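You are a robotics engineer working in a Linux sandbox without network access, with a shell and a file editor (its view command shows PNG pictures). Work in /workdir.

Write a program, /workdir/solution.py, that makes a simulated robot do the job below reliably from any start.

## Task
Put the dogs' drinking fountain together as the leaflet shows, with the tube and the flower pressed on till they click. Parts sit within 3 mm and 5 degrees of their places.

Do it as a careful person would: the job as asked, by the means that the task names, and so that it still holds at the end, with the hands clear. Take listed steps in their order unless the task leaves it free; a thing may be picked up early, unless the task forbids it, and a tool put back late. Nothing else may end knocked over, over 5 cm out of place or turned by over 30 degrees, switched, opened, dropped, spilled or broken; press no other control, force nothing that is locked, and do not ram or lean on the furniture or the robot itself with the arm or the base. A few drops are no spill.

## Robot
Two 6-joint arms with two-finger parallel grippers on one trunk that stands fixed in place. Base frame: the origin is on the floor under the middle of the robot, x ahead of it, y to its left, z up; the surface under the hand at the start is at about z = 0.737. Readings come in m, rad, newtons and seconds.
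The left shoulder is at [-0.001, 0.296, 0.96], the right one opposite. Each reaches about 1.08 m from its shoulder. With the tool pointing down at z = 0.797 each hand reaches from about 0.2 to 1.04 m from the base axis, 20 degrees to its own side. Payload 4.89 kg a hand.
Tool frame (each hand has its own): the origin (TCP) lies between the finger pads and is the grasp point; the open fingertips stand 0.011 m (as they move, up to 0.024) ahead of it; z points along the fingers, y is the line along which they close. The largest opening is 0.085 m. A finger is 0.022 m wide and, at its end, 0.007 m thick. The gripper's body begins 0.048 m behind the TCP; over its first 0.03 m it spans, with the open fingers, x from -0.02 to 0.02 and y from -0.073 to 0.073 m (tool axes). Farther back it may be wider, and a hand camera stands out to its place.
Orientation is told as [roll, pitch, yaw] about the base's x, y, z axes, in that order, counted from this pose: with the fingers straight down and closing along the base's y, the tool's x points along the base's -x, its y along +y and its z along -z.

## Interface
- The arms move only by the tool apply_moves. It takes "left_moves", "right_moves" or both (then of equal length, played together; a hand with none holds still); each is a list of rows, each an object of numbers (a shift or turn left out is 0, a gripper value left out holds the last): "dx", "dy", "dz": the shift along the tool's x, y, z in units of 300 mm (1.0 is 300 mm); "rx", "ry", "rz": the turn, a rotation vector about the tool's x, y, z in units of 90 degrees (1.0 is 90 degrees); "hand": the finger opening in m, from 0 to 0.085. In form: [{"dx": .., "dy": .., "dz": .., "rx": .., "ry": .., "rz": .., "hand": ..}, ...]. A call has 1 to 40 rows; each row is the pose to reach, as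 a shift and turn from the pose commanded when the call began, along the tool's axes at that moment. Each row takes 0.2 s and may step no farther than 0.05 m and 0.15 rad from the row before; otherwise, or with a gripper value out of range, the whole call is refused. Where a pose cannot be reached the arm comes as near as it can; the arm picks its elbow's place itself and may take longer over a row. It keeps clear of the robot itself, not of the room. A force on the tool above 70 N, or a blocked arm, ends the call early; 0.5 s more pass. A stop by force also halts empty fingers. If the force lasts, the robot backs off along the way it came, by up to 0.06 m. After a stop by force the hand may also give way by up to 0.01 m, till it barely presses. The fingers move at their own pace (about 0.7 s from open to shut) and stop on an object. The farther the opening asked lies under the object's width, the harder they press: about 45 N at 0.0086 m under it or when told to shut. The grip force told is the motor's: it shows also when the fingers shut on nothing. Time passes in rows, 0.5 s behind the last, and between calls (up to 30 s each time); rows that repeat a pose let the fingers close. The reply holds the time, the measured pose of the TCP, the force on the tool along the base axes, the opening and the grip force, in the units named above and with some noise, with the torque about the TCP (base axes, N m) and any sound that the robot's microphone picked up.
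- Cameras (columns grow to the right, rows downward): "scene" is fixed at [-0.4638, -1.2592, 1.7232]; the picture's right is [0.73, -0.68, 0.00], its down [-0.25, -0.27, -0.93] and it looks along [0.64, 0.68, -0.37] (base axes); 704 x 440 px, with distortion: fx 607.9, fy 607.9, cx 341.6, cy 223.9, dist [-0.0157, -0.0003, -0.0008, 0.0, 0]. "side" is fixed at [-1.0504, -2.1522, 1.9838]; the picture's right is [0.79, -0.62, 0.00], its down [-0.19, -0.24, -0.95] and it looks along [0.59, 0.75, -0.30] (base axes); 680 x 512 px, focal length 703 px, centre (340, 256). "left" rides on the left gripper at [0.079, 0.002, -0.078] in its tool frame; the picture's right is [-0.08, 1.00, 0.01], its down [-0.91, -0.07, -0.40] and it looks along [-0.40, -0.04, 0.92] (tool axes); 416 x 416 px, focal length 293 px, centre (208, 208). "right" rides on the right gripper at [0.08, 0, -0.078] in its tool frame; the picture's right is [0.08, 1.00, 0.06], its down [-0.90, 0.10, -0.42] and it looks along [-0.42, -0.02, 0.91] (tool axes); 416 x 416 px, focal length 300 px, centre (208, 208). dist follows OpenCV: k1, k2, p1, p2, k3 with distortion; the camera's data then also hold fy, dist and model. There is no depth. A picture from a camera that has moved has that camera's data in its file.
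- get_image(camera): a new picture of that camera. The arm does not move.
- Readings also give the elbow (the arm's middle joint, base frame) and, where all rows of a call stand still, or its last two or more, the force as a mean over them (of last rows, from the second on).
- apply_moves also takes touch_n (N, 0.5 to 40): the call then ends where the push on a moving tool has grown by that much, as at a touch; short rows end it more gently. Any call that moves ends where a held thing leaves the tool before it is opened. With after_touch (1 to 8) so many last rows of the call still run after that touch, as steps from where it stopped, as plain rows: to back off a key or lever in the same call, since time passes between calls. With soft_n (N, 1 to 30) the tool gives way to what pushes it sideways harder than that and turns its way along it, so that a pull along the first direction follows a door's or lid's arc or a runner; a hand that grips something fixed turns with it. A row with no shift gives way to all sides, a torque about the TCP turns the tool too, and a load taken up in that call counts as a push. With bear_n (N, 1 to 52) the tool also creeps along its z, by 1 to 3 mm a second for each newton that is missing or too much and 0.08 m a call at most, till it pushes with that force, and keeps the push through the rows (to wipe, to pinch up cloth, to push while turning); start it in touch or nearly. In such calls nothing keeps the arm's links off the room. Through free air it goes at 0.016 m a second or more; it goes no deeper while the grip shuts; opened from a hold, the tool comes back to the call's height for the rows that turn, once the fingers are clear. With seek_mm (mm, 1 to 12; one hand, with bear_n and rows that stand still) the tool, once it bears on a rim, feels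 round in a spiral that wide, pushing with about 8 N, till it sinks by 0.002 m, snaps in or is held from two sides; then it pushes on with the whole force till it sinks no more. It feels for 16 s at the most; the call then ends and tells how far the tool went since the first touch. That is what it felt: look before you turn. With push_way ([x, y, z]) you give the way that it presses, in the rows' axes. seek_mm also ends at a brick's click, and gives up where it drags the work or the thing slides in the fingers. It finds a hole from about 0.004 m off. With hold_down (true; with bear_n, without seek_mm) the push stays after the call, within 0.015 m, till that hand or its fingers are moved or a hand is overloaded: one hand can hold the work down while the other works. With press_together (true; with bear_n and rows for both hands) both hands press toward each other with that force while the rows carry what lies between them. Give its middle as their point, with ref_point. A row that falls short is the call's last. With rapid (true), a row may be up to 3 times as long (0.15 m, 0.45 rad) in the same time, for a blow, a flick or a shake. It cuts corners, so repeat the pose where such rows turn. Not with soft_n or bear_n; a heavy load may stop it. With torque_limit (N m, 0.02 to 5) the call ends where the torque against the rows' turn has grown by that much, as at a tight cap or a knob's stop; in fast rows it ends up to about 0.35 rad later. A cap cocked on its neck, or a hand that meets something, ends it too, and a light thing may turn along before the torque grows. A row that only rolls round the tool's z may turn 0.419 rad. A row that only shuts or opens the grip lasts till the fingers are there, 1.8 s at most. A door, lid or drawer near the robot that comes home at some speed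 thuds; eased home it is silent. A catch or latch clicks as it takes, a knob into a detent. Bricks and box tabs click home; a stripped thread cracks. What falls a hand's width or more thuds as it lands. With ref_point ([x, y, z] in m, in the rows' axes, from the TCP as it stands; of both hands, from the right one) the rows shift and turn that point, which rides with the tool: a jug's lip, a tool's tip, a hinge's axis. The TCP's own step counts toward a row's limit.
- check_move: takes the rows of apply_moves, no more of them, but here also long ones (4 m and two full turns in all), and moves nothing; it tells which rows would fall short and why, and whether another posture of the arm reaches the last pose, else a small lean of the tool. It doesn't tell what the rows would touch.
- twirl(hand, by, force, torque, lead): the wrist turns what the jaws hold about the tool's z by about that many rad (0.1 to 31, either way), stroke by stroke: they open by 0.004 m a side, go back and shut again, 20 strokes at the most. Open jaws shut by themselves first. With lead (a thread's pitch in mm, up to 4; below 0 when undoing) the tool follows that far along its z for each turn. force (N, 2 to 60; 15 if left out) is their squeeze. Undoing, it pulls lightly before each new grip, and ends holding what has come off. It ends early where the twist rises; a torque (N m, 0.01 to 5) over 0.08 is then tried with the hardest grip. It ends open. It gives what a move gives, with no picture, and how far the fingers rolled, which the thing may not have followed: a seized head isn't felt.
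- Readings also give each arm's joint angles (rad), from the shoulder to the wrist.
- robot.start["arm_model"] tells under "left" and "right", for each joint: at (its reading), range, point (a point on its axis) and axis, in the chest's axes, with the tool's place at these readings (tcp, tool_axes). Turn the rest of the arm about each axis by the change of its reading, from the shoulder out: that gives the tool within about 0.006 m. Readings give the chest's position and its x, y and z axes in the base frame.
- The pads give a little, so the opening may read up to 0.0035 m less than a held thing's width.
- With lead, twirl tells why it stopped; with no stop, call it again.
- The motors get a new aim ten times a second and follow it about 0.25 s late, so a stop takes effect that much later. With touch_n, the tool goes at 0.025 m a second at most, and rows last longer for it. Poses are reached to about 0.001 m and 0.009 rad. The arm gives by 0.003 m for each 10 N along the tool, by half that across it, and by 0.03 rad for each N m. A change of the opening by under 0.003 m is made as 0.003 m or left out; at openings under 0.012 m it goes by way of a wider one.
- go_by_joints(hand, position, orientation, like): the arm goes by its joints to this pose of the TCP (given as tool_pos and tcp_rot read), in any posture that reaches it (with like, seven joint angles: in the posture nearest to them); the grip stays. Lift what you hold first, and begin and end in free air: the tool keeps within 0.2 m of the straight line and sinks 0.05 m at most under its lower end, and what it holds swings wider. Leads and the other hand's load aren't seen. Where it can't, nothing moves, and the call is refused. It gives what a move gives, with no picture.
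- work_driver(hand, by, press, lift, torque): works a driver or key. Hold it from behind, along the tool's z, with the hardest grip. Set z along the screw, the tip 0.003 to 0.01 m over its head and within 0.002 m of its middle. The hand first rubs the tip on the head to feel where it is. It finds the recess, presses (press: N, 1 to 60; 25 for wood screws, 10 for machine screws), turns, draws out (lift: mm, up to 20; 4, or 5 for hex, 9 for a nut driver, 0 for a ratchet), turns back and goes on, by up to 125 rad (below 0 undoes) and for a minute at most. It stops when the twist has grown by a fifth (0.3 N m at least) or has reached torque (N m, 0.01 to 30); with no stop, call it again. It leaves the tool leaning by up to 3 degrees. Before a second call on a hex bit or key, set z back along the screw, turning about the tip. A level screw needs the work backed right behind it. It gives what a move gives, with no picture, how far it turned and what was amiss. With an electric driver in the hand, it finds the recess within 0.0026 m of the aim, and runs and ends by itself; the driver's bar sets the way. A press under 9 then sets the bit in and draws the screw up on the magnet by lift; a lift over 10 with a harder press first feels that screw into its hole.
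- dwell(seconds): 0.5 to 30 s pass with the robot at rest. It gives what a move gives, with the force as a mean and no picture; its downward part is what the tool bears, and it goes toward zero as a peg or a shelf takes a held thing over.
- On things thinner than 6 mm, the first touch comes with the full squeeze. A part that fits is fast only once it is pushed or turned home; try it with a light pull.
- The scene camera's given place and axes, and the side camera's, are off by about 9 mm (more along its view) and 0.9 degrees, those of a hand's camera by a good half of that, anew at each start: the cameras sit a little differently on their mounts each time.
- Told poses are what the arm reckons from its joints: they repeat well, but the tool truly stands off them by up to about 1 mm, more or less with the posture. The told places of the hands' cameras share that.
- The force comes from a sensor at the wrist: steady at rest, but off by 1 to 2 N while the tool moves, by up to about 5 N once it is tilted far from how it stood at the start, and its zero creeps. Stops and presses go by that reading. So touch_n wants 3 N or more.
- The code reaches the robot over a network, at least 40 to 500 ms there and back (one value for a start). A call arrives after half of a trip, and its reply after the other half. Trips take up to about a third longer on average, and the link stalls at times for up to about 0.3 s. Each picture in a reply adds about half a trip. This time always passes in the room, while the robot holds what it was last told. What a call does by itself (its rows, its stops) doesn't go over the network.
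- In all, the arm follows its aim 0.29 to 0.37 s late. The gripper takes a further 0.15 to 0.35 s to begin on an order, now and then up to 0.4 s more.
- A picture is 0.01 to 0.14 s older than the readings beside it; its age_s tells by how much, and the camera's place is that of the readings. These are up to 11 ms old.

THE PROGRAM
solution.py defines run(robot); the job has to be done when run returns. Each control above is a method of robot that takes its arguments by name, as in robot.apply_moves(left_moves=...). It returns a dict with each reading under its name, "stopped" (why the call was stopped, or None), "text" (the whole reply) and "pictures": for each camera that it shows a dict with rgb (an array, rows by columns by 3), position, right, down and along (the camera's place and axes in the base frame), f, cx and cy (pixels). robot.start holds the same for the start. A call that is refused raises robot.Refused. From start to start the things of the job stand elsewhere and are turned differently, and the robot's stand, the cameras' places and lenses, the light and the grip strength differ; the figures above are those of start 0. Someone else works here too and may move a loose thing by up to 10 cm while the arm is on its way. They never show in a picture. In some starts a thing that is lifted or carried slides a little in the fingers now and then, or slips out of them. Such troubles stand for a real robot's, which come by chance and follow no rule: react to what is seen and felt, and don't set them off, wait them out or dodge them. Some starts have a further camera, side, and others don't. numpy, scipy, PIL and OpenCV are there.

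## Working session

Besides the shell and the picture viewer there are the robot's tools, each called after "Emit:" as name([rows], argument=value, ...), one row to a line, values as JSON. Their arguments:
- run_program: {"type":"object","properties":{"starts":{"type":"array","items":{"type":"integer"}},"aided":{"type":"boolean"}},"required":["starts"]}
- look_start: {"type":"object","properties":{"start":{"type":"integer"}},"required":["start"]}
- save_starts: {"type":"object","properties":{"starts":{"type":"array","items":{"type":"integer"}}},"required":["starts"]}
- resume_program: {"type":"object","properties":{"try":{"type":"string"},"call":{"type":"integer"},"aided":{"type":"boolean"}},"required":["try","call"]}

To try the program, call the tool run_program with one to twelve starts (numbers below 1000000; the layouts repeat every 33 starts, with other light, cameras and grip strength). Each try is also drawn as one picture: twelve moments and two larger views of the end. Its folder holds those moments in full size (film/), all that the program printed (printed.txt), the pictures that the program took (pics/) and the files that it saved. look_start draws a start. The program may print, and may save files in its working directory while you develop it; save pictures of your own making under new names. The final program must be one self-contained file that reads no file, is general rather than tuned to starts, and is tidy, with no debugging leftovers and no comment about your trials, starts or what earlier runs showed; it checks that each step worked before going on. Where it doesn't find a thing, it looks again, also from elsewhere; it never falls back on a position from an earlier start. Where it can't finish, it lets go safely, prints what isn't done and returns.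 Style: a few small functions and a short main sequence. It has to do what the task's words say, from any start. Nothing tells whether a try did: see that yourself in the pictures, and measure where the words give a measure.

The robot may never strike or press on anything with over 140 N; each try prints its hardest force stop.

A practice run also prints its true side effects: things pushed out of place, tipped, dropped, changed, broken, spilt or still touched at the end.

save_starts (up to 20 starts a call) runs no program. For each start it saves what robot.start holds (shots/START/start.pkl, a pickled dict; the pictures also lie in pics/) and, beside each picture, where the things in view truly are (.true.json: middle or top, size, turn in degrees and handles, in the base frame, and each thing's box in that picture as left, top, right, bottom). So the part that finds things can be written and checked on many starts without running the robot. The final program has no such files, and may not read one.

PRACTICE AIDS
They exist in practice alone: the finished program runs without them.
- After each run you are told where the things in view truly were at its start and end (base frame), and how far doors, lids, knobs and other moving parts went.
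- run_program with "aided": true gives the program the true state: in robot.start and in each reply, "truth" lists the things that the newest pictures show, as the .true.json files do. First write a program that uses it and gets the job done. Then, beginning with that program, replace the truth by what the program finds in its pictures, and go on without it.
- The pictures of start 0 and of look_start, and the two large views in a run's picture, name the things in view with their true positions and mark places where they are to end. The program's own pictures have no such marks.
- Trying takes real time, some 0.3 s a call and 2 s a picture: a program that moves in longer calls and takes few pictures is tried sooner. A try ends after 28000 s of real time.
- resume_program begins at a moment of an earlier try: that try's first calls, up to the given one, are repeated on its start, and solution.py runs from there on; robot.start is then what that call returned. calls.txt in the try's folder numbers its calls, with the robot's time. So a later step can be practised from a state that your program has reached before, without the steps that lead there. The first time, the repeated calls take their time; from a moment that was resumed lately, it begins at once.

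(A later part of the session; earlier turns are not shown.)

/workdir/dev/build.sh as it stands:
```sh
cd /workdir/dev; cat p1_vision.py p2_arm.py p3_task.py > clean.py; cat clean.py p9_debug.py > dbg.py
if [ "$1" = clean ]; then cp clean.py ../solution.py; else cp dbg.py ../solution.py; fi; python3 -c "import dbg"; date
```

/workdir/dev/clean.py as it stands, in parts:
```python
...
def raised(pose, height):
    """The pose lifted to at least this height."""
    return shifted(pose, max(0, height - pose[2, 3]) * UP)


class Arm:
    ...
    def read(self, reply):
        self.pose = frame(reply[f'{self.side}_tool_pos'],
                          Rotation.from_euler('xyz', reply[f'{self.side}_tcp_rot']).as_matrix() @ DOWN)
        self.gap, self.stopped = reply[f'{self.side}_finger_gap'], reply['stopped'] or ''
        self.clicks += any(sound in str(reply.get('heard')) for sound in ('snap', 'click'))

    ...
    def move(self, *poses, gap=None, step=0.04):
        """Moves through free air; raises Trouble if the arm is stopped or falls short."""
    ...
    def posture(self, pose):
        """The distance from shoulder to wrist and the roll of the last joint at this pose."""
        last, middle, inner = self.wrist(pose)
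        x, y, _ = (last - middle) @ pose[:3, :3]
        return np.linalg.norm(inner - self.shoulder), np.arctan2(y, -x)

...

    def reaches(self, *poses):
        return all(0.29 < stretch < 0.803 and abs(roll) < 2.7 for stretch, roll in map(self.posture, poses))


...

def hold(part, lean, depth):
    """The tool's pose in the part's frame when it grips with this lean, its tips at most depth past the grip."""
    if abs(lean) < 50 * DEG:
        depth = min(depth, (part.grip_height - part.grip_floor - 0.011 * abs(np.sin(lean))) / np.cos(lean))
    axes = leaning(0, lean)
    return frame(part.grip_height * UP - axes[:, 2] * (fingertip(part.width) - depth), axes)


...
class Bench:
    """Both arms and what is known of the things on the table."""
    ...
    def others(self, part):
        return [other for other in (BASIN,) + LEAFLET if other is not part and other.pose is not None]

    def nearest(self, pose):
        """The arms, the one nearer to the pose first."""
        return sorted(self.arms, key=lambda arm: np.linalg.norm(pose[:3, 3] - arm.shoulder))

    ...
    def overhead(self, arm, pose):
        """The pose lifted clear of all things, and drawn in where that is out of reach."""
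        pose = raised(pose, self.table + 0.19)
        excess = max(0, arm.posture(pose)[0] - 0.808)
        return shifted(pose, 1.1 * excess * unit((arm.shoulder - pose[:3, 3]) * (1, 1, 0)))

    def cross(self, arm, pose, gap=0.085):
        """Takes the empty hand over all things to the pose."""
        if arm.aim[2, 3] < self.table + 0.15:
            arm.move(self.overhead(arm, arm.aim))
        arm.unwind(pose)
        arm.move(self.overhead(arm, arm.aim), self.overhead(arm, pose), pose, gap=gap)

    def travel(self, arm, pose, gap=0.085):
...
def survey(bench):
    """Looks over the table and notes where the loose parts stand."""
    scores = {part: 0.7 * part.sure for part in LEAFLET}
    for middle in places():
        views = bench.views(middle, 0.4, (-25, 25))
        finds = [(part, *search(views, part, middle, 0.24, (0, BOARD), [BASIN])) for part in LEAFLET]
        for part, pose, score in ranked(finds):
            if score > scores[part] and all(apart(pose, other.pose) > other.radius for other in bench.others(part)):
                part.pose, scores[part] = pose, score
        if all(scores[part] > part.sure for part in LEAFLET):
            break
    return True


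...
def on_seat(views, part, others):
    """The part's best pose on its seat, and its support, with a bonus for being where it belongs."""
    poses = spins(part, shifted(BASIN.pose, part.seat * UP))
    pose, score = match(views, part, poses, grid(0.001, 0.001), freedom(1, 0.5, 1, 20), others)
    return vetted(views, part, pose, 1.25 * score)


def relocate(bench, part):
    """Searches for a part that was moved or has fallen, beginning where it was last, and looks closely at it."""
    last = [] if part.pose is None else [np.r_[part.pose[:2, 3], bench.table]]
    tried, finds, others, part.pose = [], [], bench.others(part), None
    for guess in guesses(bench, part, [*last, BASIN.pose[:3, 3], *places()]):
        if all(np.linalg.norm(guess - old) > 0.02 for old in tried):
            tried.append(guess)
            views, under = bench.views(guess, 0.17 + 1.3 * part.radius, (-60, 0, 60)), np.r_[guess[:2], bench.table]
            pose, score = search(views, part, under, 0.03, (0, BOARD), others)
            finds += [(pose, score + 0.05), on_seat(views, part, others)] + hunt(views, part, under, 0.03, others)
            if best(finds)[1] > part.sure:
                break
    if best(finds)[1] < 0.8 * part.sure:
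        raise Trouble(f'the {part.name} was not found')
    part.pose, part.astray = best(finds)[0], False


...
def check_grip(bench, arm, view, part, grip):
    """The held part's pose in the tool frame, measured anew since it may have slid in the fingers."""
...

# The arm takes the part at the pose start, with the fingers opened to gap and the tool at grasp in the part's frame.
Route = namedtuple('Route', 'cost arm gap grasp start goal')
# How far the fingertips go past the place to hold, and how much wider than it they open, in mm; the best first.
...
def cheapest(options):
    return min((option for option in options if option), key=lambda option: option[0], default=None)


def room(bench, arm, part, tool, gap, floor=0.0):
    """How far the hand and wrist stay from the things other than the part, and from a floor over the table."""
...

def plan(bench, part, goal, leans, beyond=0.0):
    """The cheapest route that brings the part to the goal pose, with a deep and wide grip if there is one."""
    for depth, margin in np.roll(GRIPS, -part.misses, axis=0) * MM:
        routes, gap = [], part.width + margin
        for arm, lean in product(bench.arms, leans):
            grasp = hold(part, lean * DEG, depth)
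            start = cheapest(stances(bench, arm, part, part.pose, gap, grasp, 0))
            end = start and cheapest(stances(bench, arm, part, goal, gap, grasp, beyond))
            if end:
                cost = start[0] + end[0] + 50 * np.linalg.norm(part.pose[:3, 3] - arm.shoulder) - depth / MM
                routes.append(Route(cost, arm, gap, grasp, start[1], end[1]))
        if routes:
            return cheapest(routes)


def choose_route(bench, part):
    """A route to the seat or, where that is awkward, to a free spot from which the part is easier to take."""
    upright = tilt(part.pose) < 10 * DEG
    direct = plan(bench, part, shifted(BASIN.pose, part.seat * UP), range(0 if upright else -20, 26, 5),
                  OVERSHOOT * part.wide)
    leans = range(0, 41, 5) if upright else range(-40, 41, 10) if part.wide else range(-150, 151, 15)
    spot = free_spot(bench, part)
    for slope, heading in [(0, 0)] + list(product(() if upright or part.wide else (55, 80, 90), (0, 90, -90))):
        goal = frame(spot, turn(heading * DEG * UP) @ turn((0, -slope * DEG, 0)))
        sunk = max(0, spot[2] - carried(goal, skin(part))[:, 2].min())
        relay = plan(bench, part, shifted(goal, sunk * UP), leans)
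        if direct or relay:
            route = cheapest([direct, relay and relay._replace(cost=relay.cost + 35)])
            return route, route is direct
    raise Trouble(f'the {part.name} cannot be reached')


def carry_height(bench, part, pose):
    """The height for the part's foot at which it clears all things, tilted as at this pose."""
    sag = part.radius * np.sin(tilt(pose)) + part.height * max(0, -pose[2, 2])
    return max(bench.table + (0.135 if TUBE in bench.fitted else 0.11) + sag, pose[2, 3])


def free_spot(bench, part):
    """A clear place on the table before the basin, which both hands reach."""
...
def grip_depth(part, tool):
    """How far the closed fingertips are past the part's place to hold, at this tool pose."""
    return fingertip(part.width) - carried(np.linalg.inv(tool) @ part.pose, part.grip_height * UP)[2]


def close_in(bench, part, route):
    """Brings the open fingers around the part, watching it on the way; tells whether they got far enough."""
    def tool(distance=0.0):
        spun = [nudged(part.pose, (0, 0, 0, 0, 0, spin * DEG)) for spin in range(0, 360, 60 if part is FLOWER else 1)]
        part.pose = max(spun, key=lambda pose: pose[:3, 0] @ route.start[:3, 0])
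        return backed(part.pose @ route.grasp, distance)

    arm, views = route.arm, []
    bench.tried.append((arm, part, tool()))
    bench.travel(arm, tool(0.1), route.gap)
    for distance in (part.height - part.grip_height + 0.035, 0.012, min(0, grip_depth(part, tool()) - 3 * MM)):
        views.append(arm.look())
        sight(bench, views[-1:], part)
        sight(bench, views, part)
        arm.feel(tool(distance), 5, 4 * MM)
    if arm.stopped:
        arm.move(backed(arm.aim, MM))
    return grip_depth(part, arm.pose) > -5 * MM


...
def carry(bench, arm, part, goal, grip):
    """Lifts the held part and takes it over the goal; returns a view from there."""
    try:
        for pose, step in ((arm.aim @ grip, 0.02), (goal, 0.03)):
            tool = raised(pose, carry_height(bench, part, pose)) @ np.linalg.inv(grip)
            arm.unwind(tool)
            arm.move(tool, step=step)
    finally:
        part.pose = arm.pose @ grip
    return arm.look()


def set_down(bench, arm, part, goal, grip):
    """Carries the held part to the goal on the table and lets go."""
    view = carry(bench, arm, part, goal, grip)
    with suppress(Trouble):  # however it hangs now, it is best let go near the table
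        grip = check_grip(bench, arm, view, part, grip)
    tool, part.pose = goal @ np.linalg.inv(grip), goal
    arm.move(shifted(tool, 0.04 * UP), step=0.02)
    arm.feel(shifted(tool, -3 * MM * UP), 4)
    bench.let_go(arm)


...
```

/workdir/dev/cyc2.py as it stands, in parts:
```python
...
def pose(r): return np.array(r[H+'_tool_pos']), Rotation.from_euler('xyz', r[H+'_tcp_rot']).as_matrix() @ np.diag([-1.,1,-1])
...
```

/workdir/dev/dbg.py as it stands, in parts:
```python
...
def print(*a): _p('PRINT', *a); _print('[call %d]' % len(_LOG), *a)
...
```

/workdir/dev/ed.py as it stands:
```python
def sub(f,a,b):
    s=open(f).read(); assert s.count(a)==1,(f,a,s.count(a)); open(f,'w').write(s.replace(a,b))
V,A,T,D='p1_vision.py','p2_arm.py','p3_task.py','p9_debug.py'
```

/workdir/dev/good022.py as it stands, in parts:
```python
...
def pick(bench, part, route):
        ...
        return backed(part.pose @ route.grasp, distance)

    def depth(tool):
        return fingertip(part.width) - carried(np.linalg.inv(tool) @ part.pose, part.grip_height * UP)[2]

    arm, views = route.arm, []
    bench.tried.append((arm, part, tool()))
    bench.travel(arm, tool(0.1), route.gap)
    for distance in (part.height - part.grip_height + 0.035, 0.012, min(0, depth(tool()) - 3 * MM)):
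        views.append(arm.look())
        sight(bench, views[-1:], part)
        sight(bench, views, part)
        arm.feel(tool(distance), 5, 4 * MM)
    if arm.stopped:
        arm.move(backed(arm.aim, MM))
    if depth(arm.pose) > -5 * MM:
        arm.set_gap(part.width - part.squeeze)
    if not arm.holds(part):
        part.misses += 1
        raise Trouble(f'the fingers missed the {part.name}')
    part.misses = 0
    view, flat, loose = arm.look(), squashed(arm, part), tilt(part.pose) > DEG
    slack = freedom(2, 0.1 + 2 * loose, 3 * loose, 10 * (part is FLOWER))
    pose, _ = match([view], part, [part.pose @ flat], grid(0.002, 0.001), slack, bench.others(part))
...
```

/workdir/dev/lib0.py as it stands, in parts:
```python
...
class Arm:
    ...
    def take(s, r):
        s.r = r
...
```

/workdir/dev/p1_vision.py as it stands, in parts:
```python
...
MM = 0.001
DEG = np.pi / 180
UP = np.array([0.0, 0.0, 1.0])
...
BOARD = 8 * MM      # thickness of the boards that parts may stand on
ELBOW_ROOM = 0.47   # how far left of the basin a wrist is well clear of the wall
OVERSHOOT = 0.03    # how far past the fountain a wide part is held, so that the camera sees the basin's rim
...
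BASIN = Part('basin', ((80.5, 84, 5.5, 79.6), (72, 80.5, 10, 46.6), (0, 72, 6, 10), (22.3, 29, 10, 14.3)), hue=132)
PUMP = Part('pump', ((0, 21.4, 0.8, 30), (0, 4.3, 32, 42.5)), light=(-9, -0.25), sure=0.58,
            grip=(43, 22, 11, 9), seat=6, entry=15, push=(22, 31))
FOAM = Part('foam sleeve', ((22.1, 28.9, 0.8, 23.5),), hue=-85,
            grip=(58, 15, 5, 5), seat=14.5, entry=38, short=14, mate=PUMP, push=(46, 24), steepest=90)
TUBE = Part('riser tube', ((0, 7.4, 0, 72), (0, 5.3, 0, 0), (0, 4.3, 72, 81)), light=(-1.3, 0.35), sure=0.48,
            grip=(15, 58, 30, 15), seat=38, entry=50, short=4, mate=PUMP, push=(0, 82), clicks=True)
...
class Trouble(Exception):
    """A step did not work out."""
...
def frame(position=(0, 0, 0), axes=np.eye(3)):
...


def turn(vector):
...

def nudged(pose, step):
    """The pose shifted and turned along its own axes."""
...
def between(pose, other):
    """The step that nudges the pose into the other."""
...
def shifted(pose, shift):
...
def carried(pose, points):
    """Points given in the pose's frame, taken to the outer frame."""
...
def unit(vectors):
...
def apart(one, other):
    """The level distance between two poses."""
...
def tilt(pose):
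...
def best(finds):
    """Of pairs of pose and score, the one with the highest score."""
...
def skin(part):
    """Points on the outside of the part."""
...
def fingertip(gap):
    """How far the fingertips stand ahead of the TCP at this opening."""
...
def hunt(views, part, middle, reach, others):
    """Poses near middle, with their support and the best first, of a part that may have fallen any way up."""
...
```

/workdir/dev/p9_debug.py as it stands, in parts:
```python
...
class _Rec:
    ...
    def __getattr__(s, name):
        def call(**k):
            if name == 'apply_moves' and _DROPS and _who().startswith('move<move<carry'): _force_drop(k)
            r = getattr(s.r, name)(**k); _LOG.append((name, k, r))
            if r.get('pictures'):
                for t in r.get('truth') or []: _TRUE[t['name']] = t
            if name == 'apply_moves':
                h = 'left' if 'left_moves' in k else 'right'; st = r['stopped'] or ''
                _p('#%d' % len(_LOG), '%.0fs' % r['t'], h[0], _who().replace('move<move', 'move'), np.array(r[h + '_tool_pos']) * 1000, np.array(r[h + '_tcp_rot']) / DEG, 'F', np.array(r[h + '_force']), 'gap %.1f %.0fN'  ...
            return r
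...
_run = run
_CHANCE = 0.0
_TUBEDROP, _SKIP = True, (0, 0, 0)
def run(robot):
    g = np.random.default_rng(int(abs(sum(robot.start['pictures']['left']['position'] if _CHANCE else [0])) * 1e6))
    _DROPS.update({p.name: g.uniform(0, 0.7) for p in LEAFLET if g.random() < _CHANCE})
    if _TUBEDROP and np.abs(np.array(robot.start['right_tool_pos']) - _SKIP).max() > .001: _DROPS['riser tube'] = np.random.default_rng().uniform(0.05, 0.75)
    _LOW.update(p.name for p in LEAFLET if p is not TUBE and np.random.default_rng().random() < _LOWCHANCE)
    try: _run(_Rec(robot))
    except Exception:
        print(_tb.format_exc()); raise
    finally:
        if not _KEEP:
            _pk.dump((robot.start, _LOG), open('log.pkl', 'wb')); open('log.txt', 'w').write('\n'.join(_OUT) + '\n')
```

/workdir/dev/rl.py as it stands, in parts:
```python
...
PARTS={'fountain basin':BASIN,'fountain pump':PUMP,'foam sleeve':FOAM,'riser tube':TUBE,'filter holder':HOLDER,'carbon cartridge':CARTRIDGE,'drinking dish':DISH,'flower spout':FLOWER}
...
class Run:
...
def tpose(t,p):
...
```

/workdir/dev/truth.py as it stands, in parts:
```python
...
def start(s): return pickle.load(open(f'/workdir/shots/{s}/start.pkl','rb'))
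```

View /workdir/dev/m.png

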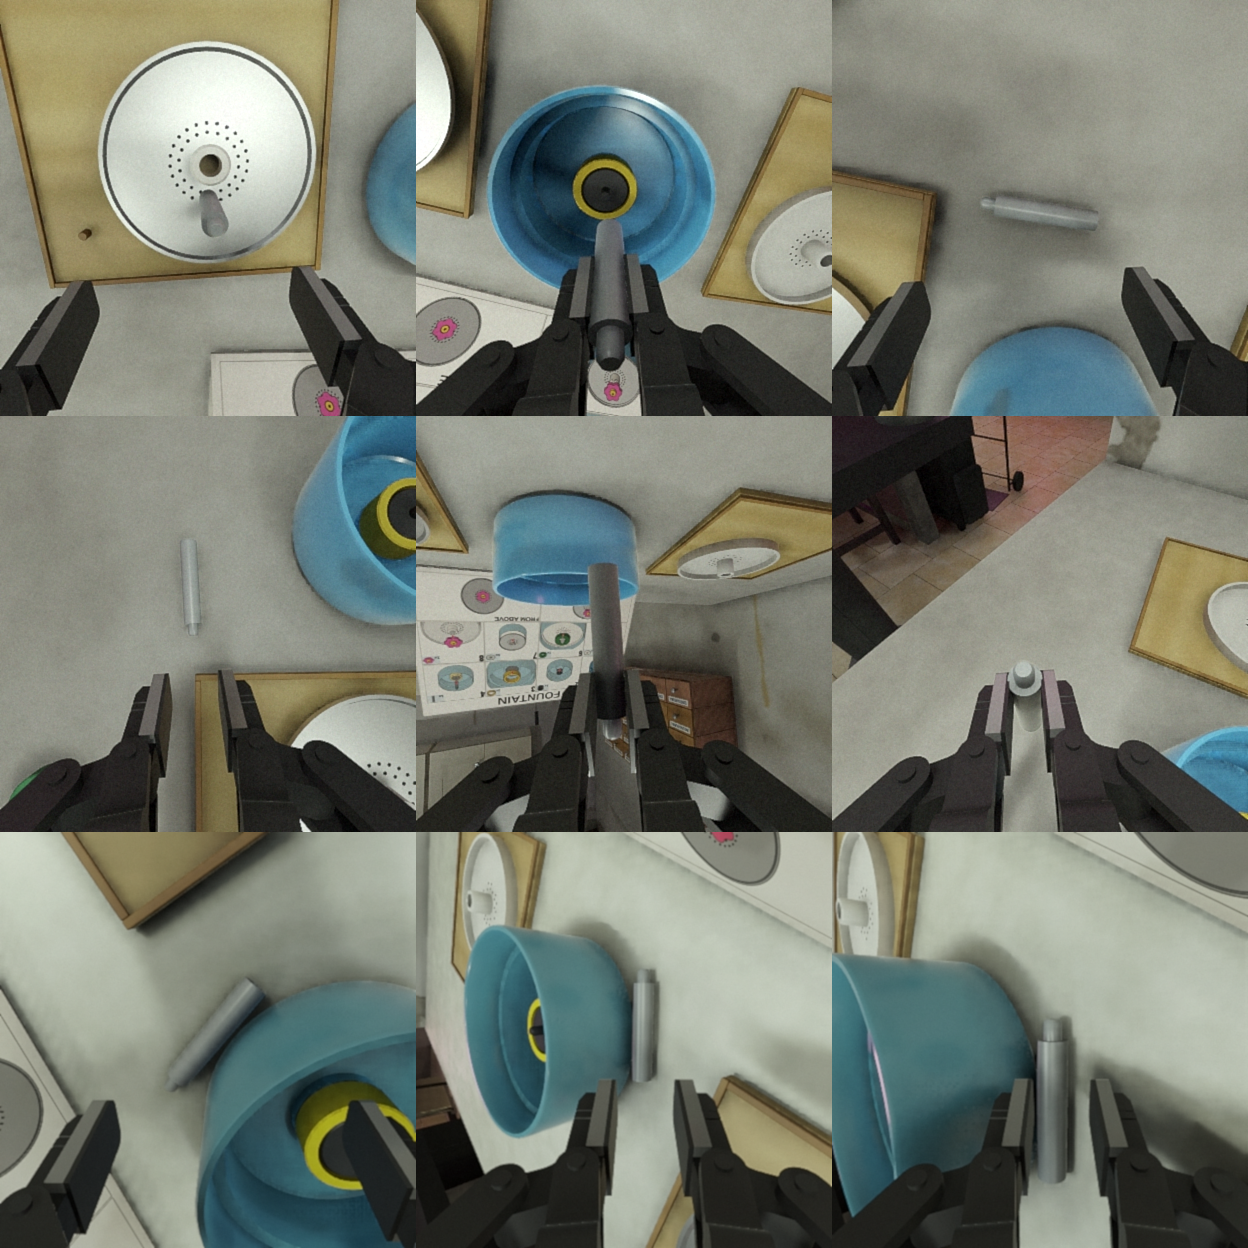

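```bash
cd /workdir/dev; python - <<'EOF'
from ed import *
# standing finds must be clear of other parts; ask a little less the longer the search lasts
sub(T,'''    def nearest(self, pose):''','''    def vacant(self, part, pose):
        """Whether the part can stand on the table at this pose, with no other part there."""
        return all(apart(pose, other.pose) > other.radius for other in self.others(part))

    def nearest(self, pose):''')
sub(T,"if score > scores[part] and all(apart(pose, other.pose) > other.radius for other in bench.others(part)):","if score > scores[part] and bench.vacant(part, pose):")
sub(T,'''            finds += [(pose, score + 0.05), on_seat(views, part, others)] + hunt(views, part, under, 0.03, others)
            if best(finds)[1] > part.sure:
''','''            if score and bench.vacant(part, pose):
                finds.append((pose, score + 0.05))
            finds += [on_seat(views, part, others)] + hunt(views, part, under, 0.03, others)
            if best(finds)[1] > part.sure - min(0.05, 0.01 * len(tried)):
''')
# reach along the way
sub(V,"ELBOW_ROOM = ","REACH = 0.808       # from the shoulder to the wrist, with the arm all but straight\nELBOW_ROOM = ")
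sub(A,'''    def reaches(self, *poses):
        return all(0.29 < stretch < 0.803 and''','''    def drawn_in(self, pose):
        """The pose, shifted toward the shoulder if it is out of reach."""
        excess = max(0, self.posture(pose)[0] - REACH)
        return shifted(pose, 1.1 * excess * unit((self.shoulder - pose[:3, 3]) * (1, 1, 0)))

    def detour(self, begin, end):
        """The poses that lead from begin to end, drawn in where a turn takes the wrist out of reach."""
        passed = (nudged(begin, share * between(begin, end)) for share in np.arange(1, 8) / 8)
        return [self.drawn_in(pose) for pose in passed if self.posture(pose)[0] > REACH] + [end]

    def reaches(self, *poses):
        return all(0.29 < stretch < REACH - 5 * MM and''')
sub(T,'''        pose = raised(pose, self.table + 0.19)
        excess = max(0, arm.posture(pose)[0] - 0.808)
        return shifted(pose, 1.1 * excess * unit((arm.shoulder - pose[:3, 3]) * (1, 1, 0)))
''','''        return arm.drawn_in(raised(pose, self.table + 0.19))
''')
sub(T,'''        arm.move(self.overhead(arm, arm.aim), self.overhead(arm, pose), pose, gap=gap)
''','''        begin = self.overhead(arm, arm.aim)
        arm.move(begin, *arm.detour(begin, self.overhead(arm, pose)), pose, gap=gap)
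''')
sub(T,'''            arm.move(tool, step=step)
''','''            arm.move(*arm.detour(arm.aim, tool), step=step)
''')
# a crosswise grip is not measured
sub(T,'''    with suppress(Trouble):  # however it hangs now, it is best let go near the table
        grip = check_grip(bench, arm, view, part, grip)
''','''    if tilt(grip) > 130 * DEG:  # the camera cannot judge a part that lies across the fingers
        with suppress(Trouble):  # however it hangs now, it is best let go near the table
            grip = check_grip(bench, arm, view, part, grip)
''')
# other places to hold a lying tube
sub(T,"'cost arm gap grasp start goal'","'cost arm gap depth grasp start goal'")
sub(T,'''    for depth, margin in np.roll(''','''    lying = part is TUBE and tilt(part.pose) > 45 * DEG  # it can then be held farther down, too
    for depth, margin in np.roll(''')
sub(T,'''        for arm, lean in product(bench.arms, leans):
            grasp = hold(part, lean * DEG, depth)
''','''        for arm, lean, down in product(bench.arms, leans, (0, 25, 50) if lying else (0,)):
            grasp = shifted(hold(part, lean * DEG, depth), -down * MM * UP)
''')
sub(T,'''routes.append(Route(cost, arm, gap, grasp, start[1], end[1]))''','''routes.append(Route(cost + down, arm, gap, depth, grasp, start[1], end[1]))''')
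EOF
grep -n "grip_depth" p3_task.py; cat > t6.py <<'EOF'
from rl import *
import time,types
def setup(name,n,foot,mid):
    r=Run(name); b=Bench(types.SimpleNamespace(start=r.start,get_image=lambda camera:next(x[2] for x in r.log if x[1].get('camera')==camera)))
    T={}
    for _,_,x in [(0,0,r.start)]+r.log[:n]:
        if x.get('pictures'): T.update({PARTS[t['name']]:t for t in x.get('truth') or [] if t['name'] in PARTS})
    for p,t in T.items(): p.pose=tpose(t,p)
    b.table=BASIN.pose[2,3]; b.fitted=[BASIN,PUMP,FOAM]
    c=np.array(T[TUBE]['centre']); z=unit(c+np.array(mid)/1000-np.array(foot)/1000)
    if T[TUBE]['tilt']==90: z=unit(z*(1,1,0))
    TUBE.pose=frame(c-z*.041,Rotation.align_vectors([z],[UP])[0].as_matrix()); return b
if __name__=='__main__':
  for a in (('041_start229',109,(937.5,-276.6,767.4),(.6,-1.4,1.2)),('041_start230',111,(872,-395.8,743.9),(.6,-.3,-1.9)),('039_start183',234,(790.2,-288.8,765.5),(-.2,-.4,-.8)),('041_start226',561,(682.6,-113.6,744.2),(1.1,-1,.1)),('041_start226',1009,(700.2,-10.2,744.9),(1.2,-.3,.2)),('041_start226',164,(853.5,-348.7,782.2),(.6,-1.6,-.4))):
    b=setup(*a); t=time.time()
    try:
        R,d=choose_route(b,TUBE); tool=R.start@R.grasp; tip=carried(R.grasp,fingertip(.015)*UP-R.depth*UP)
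        print(a[:2],d,R.arm.side,'cost %.0f depth %.0f lean %.0f at %.0f goal %.0f slant %.0f jawtilt %.0f room %.1f'%(R.cost,R.depth*1000,np.arctan2(R.grasp[0,2],-R.grasp[2,2])/DEG,tip[2]*1000,tilt(R.goal)/DEG,180-tilt(tool)/DEG,np.arcsin(tool[2,1])/DEG,1000*room(b,R.arm,TUBE,tool,R.gap)),'%.0fs'%(time.time()-t))
    except Trouble as e: print(a[:2],e,time.time()-t)
EOF
cat p1_vision.py p2_arm.py p3_task.py > clean.py; python t6.py
```

```text
351:def grip_depth(part, tool):
366:    for distance in (part.height - part.grip_height + 0.035, 0.012, min(0, grip_depth(part, tool()) - 3 * MM)):
373:    return grip_depth(part, arm.pose) > -5 * MM
('041_start229', 109) False right cost 330 depth -8 lean -60 at 8 goal 0 slant 30 jawtilt 2 room 4.5 5s
('041_start230', 111) the riser tube cannot be reached 31.003315925598145
('039_start183', 234) False right cost 226 depth 4 lean -45 at 33 goal 0 slant 36 jawtilt 2 room 2.8 5s
('041_start226', 561) False left cost 296 depth -4 lean 60 at 33 goal 0 slant 32 jawtilt -12 room 2.4 6s
('041_start226', 1009) False right cost 249 depth 0 lean -60 at 58 goal 0 slant 30 jawtilt 0 room 3.5 5s
('041_start226', 164) False right cost 211 depth 16 lean 105 at 33 goal 55 slant 6 jawtilt 6 room 2.0 7s
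```

```bash
cd /workdir/dev; python - <<'EOF'
from ed import *
sub(T,'''# The arm takes the part at the pose start, with the fingers opened to gap and the tool at grasp in the part's frame.
Route = namedtuple('Route', 'cost arm gap depth grasp start goal')''','''# The arm takes the part at the pose start: at height on its axis, the fingers open to gap, the tool at grasp to it.
Route = namedtuple('Route', 'cost arm height gap grasp start goal')''')
sub(T,'''    lying = part is TUBE and tilt(part.pose) > 45 * DEG  # it can then be held farther down, too
''','')
sub(T,"def plan(bench, part, goal, leans, beyond=0.0):","def plan(bench, part, goal, height, leans, beyond=0.0):")
sub(T,'''        for arm, lean, down in product(bench.arms, leans, (0, 25, 50) if lying else (0,)):
            grasp = shifted(hold(part, lean * DEG, depth), -down * MM * UP)
''','''        for arm, lean in product(bench.arms, leans):
            grasp = hold(part, height, lean * DEG, depth)
''')
sub(T,"Route(cost + down, arm, gap, depth, grasp,","Route(cost, arm, height, gap, grasp,")
sub(A,'''def hold(part, lean, depth):
    """The tool's pose in the part's frame when it grips with this lean, its tips at most depth past the grip."""''','''def hold(part, height, lean, depth):
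    """The tool's pose in the part's frame when it grips at this height and lean, its tips at most depth past there."""''')
sub(A,"return frame(part.grip_height * UP - axes","return frame(height * UP - axes")
s=open(T).read(); a=s.index('def choose_route'); b=s.index('def carry_height')
s=s[:a]+'''def choose_route(bench, part):
    """A route to the seat or, where that is awkward, to a free spot from which the part is easier to take."""
    upright, seat = tilt(part.pose) < 10 * DEG, shifted(BASIN.pose, part.seat * UP)
    direct = plan(bench, part, seat, part.grip_height, range(0 if upright else -20, 26, 5), OVERSHOOT * part.wide)
    leans = range(0, 41, 5) if upright else range(-40, 41, 10) if part.wide else range(-150, 151, 15)
    spot, ways = free_spot(bench, part), [(part.grip_height, 0, 0)]
    if not (upright or part.wide):
        ways += product([part.grip_height], (55, 80, 90), (0, 90, -90))
        ways += product((0.011, 0.034) if part is TUBE else (), [90], (0, 90, -90))
    for height, slope, heading in ways:
        goal = frame(spot, turn(heading * DEG * UP) @ turn((0, -slope * DEG, 0)))
        sunk = max(0, spot[2] - carried(goal, skin(part))[:, 2].min())
        relay = plan(bench, part, shifted(goal, sunk * UP), height, leans)
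        if direct or relay:
            route = cheapest([direct, relay and relay._replace(cost=relay.cost + 35)])
            return route, route is direct
    raise Trouble(f'the {part.name} cannot be reached')


'''+s[b:]
a=s.index('def grip_depth'); b=s.index('def close_in'); s=s[:a]+s[b:]
open(T,'w').write(s)
sub(T,'''    arm, views = route.arm, []
''','''    def depth(pose):
        return fingertip(part.width) - carried(np.linalg.inv(pose) @ part.pose, route.height * UP)[2]

    arm, views = route.arm, []
''')
sub(T,"grip_depth(part, tool())","depth(tool())")
sub(T,"grip_depth(part, arm.pose)","depth(arm.pose)")
EOF
sed -i 's/tip=carried(R.grasp,fingertip(.015)\*UP-R.depth\*UP)/dep=fingertip(.015)-carried(np.linalg.inv(R.grasp),R.height*UP)[2]/; s/R.depth\*1000/dep*1000/; s/tip\[2\]\*1000/R.height*1000/' t6.py
cat p1_vision.py p2_arm.py p3_task.py > clean.py; awk 'length>120' clean.py; python t6.py; cd ../runs; grep -h "choose_route.*riser.*relay\|PRINT" 040_*/log.txt 041_start20*/log.txt 041_start216/log.txt 041_start22[78]/log.txt 041_start231/log.txt | grep -v "forced drop" | cut -c1-110;  grep "hunt.*riser" 041_start205/log.txt | head -40 | cut -c1-130
```

```text
('041_start229', 109) False right cost 108 depth 4 lean -90 at 11 goal 90 slant 2 jawtilt 2 room 3.7 14s
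('041_start230', 111) the riser tube cannot be reached 16.74742293357849
('039_start183', 234) True left cost 227 depth -8 lean 25 at 58 goal 0 slant 56 jawtilt 13 room 6.8 2s
('041_start226', 561) False left cost 175 depth 4 lean -90 at 58 goal 55 slant 3 jawtilt -3 room 4.6 4s
('041_start226', 1009) False right cost 249 depth 0 lean -60 at 58 goal 0 slant 30 jawtilt 0 room 3.5 2s
('041_start226', 164) False right cost 194 depth 8 lean 105 at 58 goal 55 slant 9 jawtilt -9 room 2.3 2s
PRINT Trouble: the pump is not where it was
PRINT The fountain is complete.
PRINT The fountain is complete.
PRINT The fountain is complete.
PRINT The fountain is complete.
PRINT The fountain is complete.
PRINT The fountain is complete.
PRINT The fountain is complete.
PRINT Trouble: the basin did not stay in sight
PRINT Trouble: the foam sleeve has slipped; putting the foam sleeve back
PRINT Trouble: the foam sleeve has to be taken anew
   @173 choose_route bring riser tube relay cost 266 right lean -60 gap 23 goal tilt 0
PRINT The fountain is complete.
   @120 choose_route bring riser tube relay cost 317 right lean -120 gap 23 goal tilt 55
   @155 choose_route bring riser tube relay cost 240 left lean 60 gap 23 goal tilt 0
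PRINT Trouble: stopped in row 6 (left hand): the held thing left the tool; the commanded pose is now the measu
   @185 choose_route bring riser tube relay cost 246 left lean 60 gap 23 goal tilt 0
PRINT Trouble: stopped in row 9 (left hand): the held thing left the tool; the commanded pose is now the measu
PRINT The fountain is complete.
PRINT Trouble: the pump is not where it was
   @141 choose_route bring riser tube relay cost 208 right lean 105 gap 23 goal tilt 55
   @337 choose_route bring riser tube relay cost 255 right lean 60 gap 23 goal tilt 0
PRINT The fountain is complete.
   @121 choose_route bring riser tube relay cost 242 right lean 60 gap 23 goal tilt 0
PRINT The fountain is complete.
PRINT The fountain is complete.
PRINT Trouble: the fingers missed the foam sleeve
PRINT Trouble: the drinking dish is not where it was
PRINT The fountain is complete.
PRINT The fountain is complete.
   @133 hunt guesses riser tube 0.49 [ 970.9 -353.8  748. ] tilt 86.6 err [ 0.7  0.  -0.6] ttilt 86
   @141 hunt relocate riser tube 0.59 [ 970.6 -354.   746.8] tilt 85.9 err [ 0.3 -0.2 -1.3] ttilt 86
   @166 hunt guesses riser tube 0.33 [685.7 -32.5 742.2] tilt 92.8 err [-3.7  0.6  0.2] ttilt 90
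   @174 hunt relocate riser tube 0.46 [690.5 -33.5 739.1] tilt 89.9 err [-0.1 -0.5 -0.8] ttilt 90
   @184 hunt relocate riser tube 0.22 [825.6 156.2 805. ] tilt 117.4 err [164.9 208.7  46.1] ttilt 90
   @193 hunt relocate riser tube 0.26 [748.6 133.1 727.1] tilt 56.8 err [ 51.6 173.5   9.6] ttilt 90
   @201 hunt guesses riser tube 0.33 [693.2 -33.6 741.5] tilt 91.5 err [-0.1 -0.4  0.4] ttilt 90
   @209 hunt relocate riser tube 0.28 [1079.6 -290.4  738.9] tilt 69.4 err [ 369.8 -183.6   13.4] ttilt 90
   @219 hunt relocate riser tube 0.27 [750.8  60.7 747. ] tilt 89.9 err [101.8 134.7   7.1] ttilt 90
   @229 hunt relocate riser tube 0.26 [ 789.6 -151.4  757.1] tilt 89.7 err [140.6 -78.7  17.3] ttilt 90
   @245 hunt relocate riser tube 0.31 [933.7  62.8 724.4] tilt 62.9 err [253.2 101.5   3.1] ttilt 90
   @245 hunt guesses riser tube 0.29 [920.6 312.3 762.1] tilt 109.3 err [269.1 390.8   8.6] ttilt 90
   @254 hunt relocate riser tube 0.28 [938.1 326.5 719.5] tilt 69.4 err [285.9 393.8  -6.1] ttilt 90
   @263 hunt relocate riser tube 0.27 [995.2 222.8 747.5] tilt 69.9 err [293.2 260.2  21.6] ttilt 90
   @271 hunt guesses riser tube 0.31 [1067.  -296.1  750.5] tilt 103.9 err [ 388.4 -184.     0.7] ttilt 90
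   @279 hunt relocate riser tube 0.29 [1077.5 -298.7  739.6] tilt 89.0 err [ 387.7 -183.7    0.3] ttilt 90
   @288 hunt relocate riser tube 0.29 [1042.9 -238.6  746. ] tilt 89.1 err [ 352.8 -123.6    6.6] ttilt 90
   @295 hunt guesses riser tube 0.31 [ 795.9 -233.   726.4] tilt 52.7 err [  86.9 -132.5   11.2] ttilt 90
   @303 hunt relocate riser tube 0.23 [ 756.3 -259.4  813.7] tilt 133.7 err [  75.6 -157.2   45.4] ttilt 90
   @311 hunt guesses riser tube 0.46 [688.6 -32.6 738.8] tilt 96.4 err [-0.3  0.6 -5.8] ttilt 90
   @319 hunt relocate riser tube 0.25 [752.   73.7 742.5] tilt 91.1 err [ 62.3 188.7   1.7] ttilt 90
   @328 hunt relocate riser tube 0.27 [853.  268.2 777.5] tilt 98.4 err [203.1 347.8  31.5] ttilt 90
   @337 hunt relocate riser tube 0.24 [786.2 -59.3 717.9] tilt 50.3 err [90.5 45.8  4.1] ttilt 90
```

```bash
cd /workdir/dev; sed -i 's/^_TUBEDROP, _SKIP = True/_TUBEDROP, _SKIP = False/' p9_debug.py; sh build.sh
```

```text
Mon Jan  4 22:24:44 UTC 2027
```

Emit:
resume_program(try="041_start229", call=94, aided=true)

```text
start 229: the program ran to its end; ended at 1255 s after 350 calls; force stops 0; side effects: none; picture: runs/042_start229/film.png
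truly, at the start (base frame, m): fountain basin middle [0.822, -0.019, 0.786], turned -105.0 degrees; fountain pump middle [0.826, 0.18, 0.776], turned 71.0 degrees; foam sleeve middle [0.837, 0.323, 0.766], turned 115.0 degrees; filter holder middle [0.9, -0.236, 0.768], turned 157.0 degrees; carbon cartridge middle [0.671, -0.312, 0.755], turned 90.0 degrees; drinking dish middle [0.939, 0.24, 0.77], turned 39.0 degrees; riser tube middle [0.963, -0.316, 0.795], turned -156.0 degrees; flower spout middle [0.671, -0.229, 0.76], turned -10.0 degrees
truly, at the end (base frame, m): fountain basin middle [0.822, -0.019, 0.786], turned -105.0 degrees; fountain pump middle [0.822, -0.018, 0.774], turned 56.0 degrees; foam sleeve middle [0.822, -0.019, 0.773], turned 100.0 degrees; filter holder middle [0.823, -0.019, 0.807], turned 172.0 degrees; carbon cartridge middle [0.823, -0.019, 0.806], turned 31.0 degrees; drinking dish middle [0.822, -0.019, 0.835], turned 20.0 degrees; riser tube middle [0.822, -0.018, 0.825], turned -79.0 degrees; flower spout middle [0.822, -0.018, 0.871], turned -31.0 degrees
[call 350] The fountain is complete.
```

Emit:
resume_program(try="041_start226", call=112, aided=true)

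```text
start 226: the program ran to its end; ended at 760 s after 239 calls; force stops 0; side effects: none; picture: runs/043_start226/film.png
truly, at the start (base frame, m): fountain basin middle [0.883, -0.118, 0.777], turned -107.0 degrees; fountain pump middle [0.792, 0.079, 0.767], turned -61.0 degrees; foam sleeve middle [0.807, 0.246, 0.757], turned 154.0 degrees; filter holder middle [0.912, 0.139, 0.759], turned 72.0 degrees; carbon cartridge middle [0.581, -0.32, 0.746], turned 25.0 degrees; drinking dish middle [0.839, -0.34, 0.761], turned -123.0 degrees; riser tube middle [0.86, -0.457, 0.786], turned -129.0 degrees; flower spout middle [0.633, -0.422, 0.751], turned 165.0 degrees; pump parts board middle [0.882, 0.16, 0.743], turned -90.0 degrees
truly, at the end (base frame, m): fountain basin middle [0.883, -0.118, 0.777], turned -107.0 degrees; fountain pump middle [0.883, -0.118, 0.765], turned -78.0 degrees; foam sleeve middle [0.883, -0.118, 0.764], turned 120.0 degrees; filter holder middle [0.883, -0.118, 0.798], turned 57.0 degrees; carbon cartridge middle [0.883, -0.118, 0.797], turned 39.0 degrees; drinking dish middle [0.883, -0.117, 0.826], turned -110.0 degrees; riser tube middle [0.883, -0.118, 0.816], turned -89.0 degrees; flower spout middle [0.883, -0.118, 0.861], turned 149.0 degrees
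[call 239] The fountain is complete.
```

```bash
cd /workdir/dev; sed -i 's/^_TUBEDROP, _SKIP = False/_TUBEDROP, _SKIP = True/; s/^_CHANCE = 0.0/_CHANCE = 0.22/' p9_debug.py; python - <<'EOF'
from ed import *
sub(D,"            r = getattr(s.r, name)(**k);","            if len(_LOG) > 750: raise RuntimeError('debug cap')\n            r = getattr(s.r, name)(**k);")
sub(D,"print(_tb.format_exc()); raise","print(_tb.format_exc()[-300:])")
EOF
sh build.sh
```

```text
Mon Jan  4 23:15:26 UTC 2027
```

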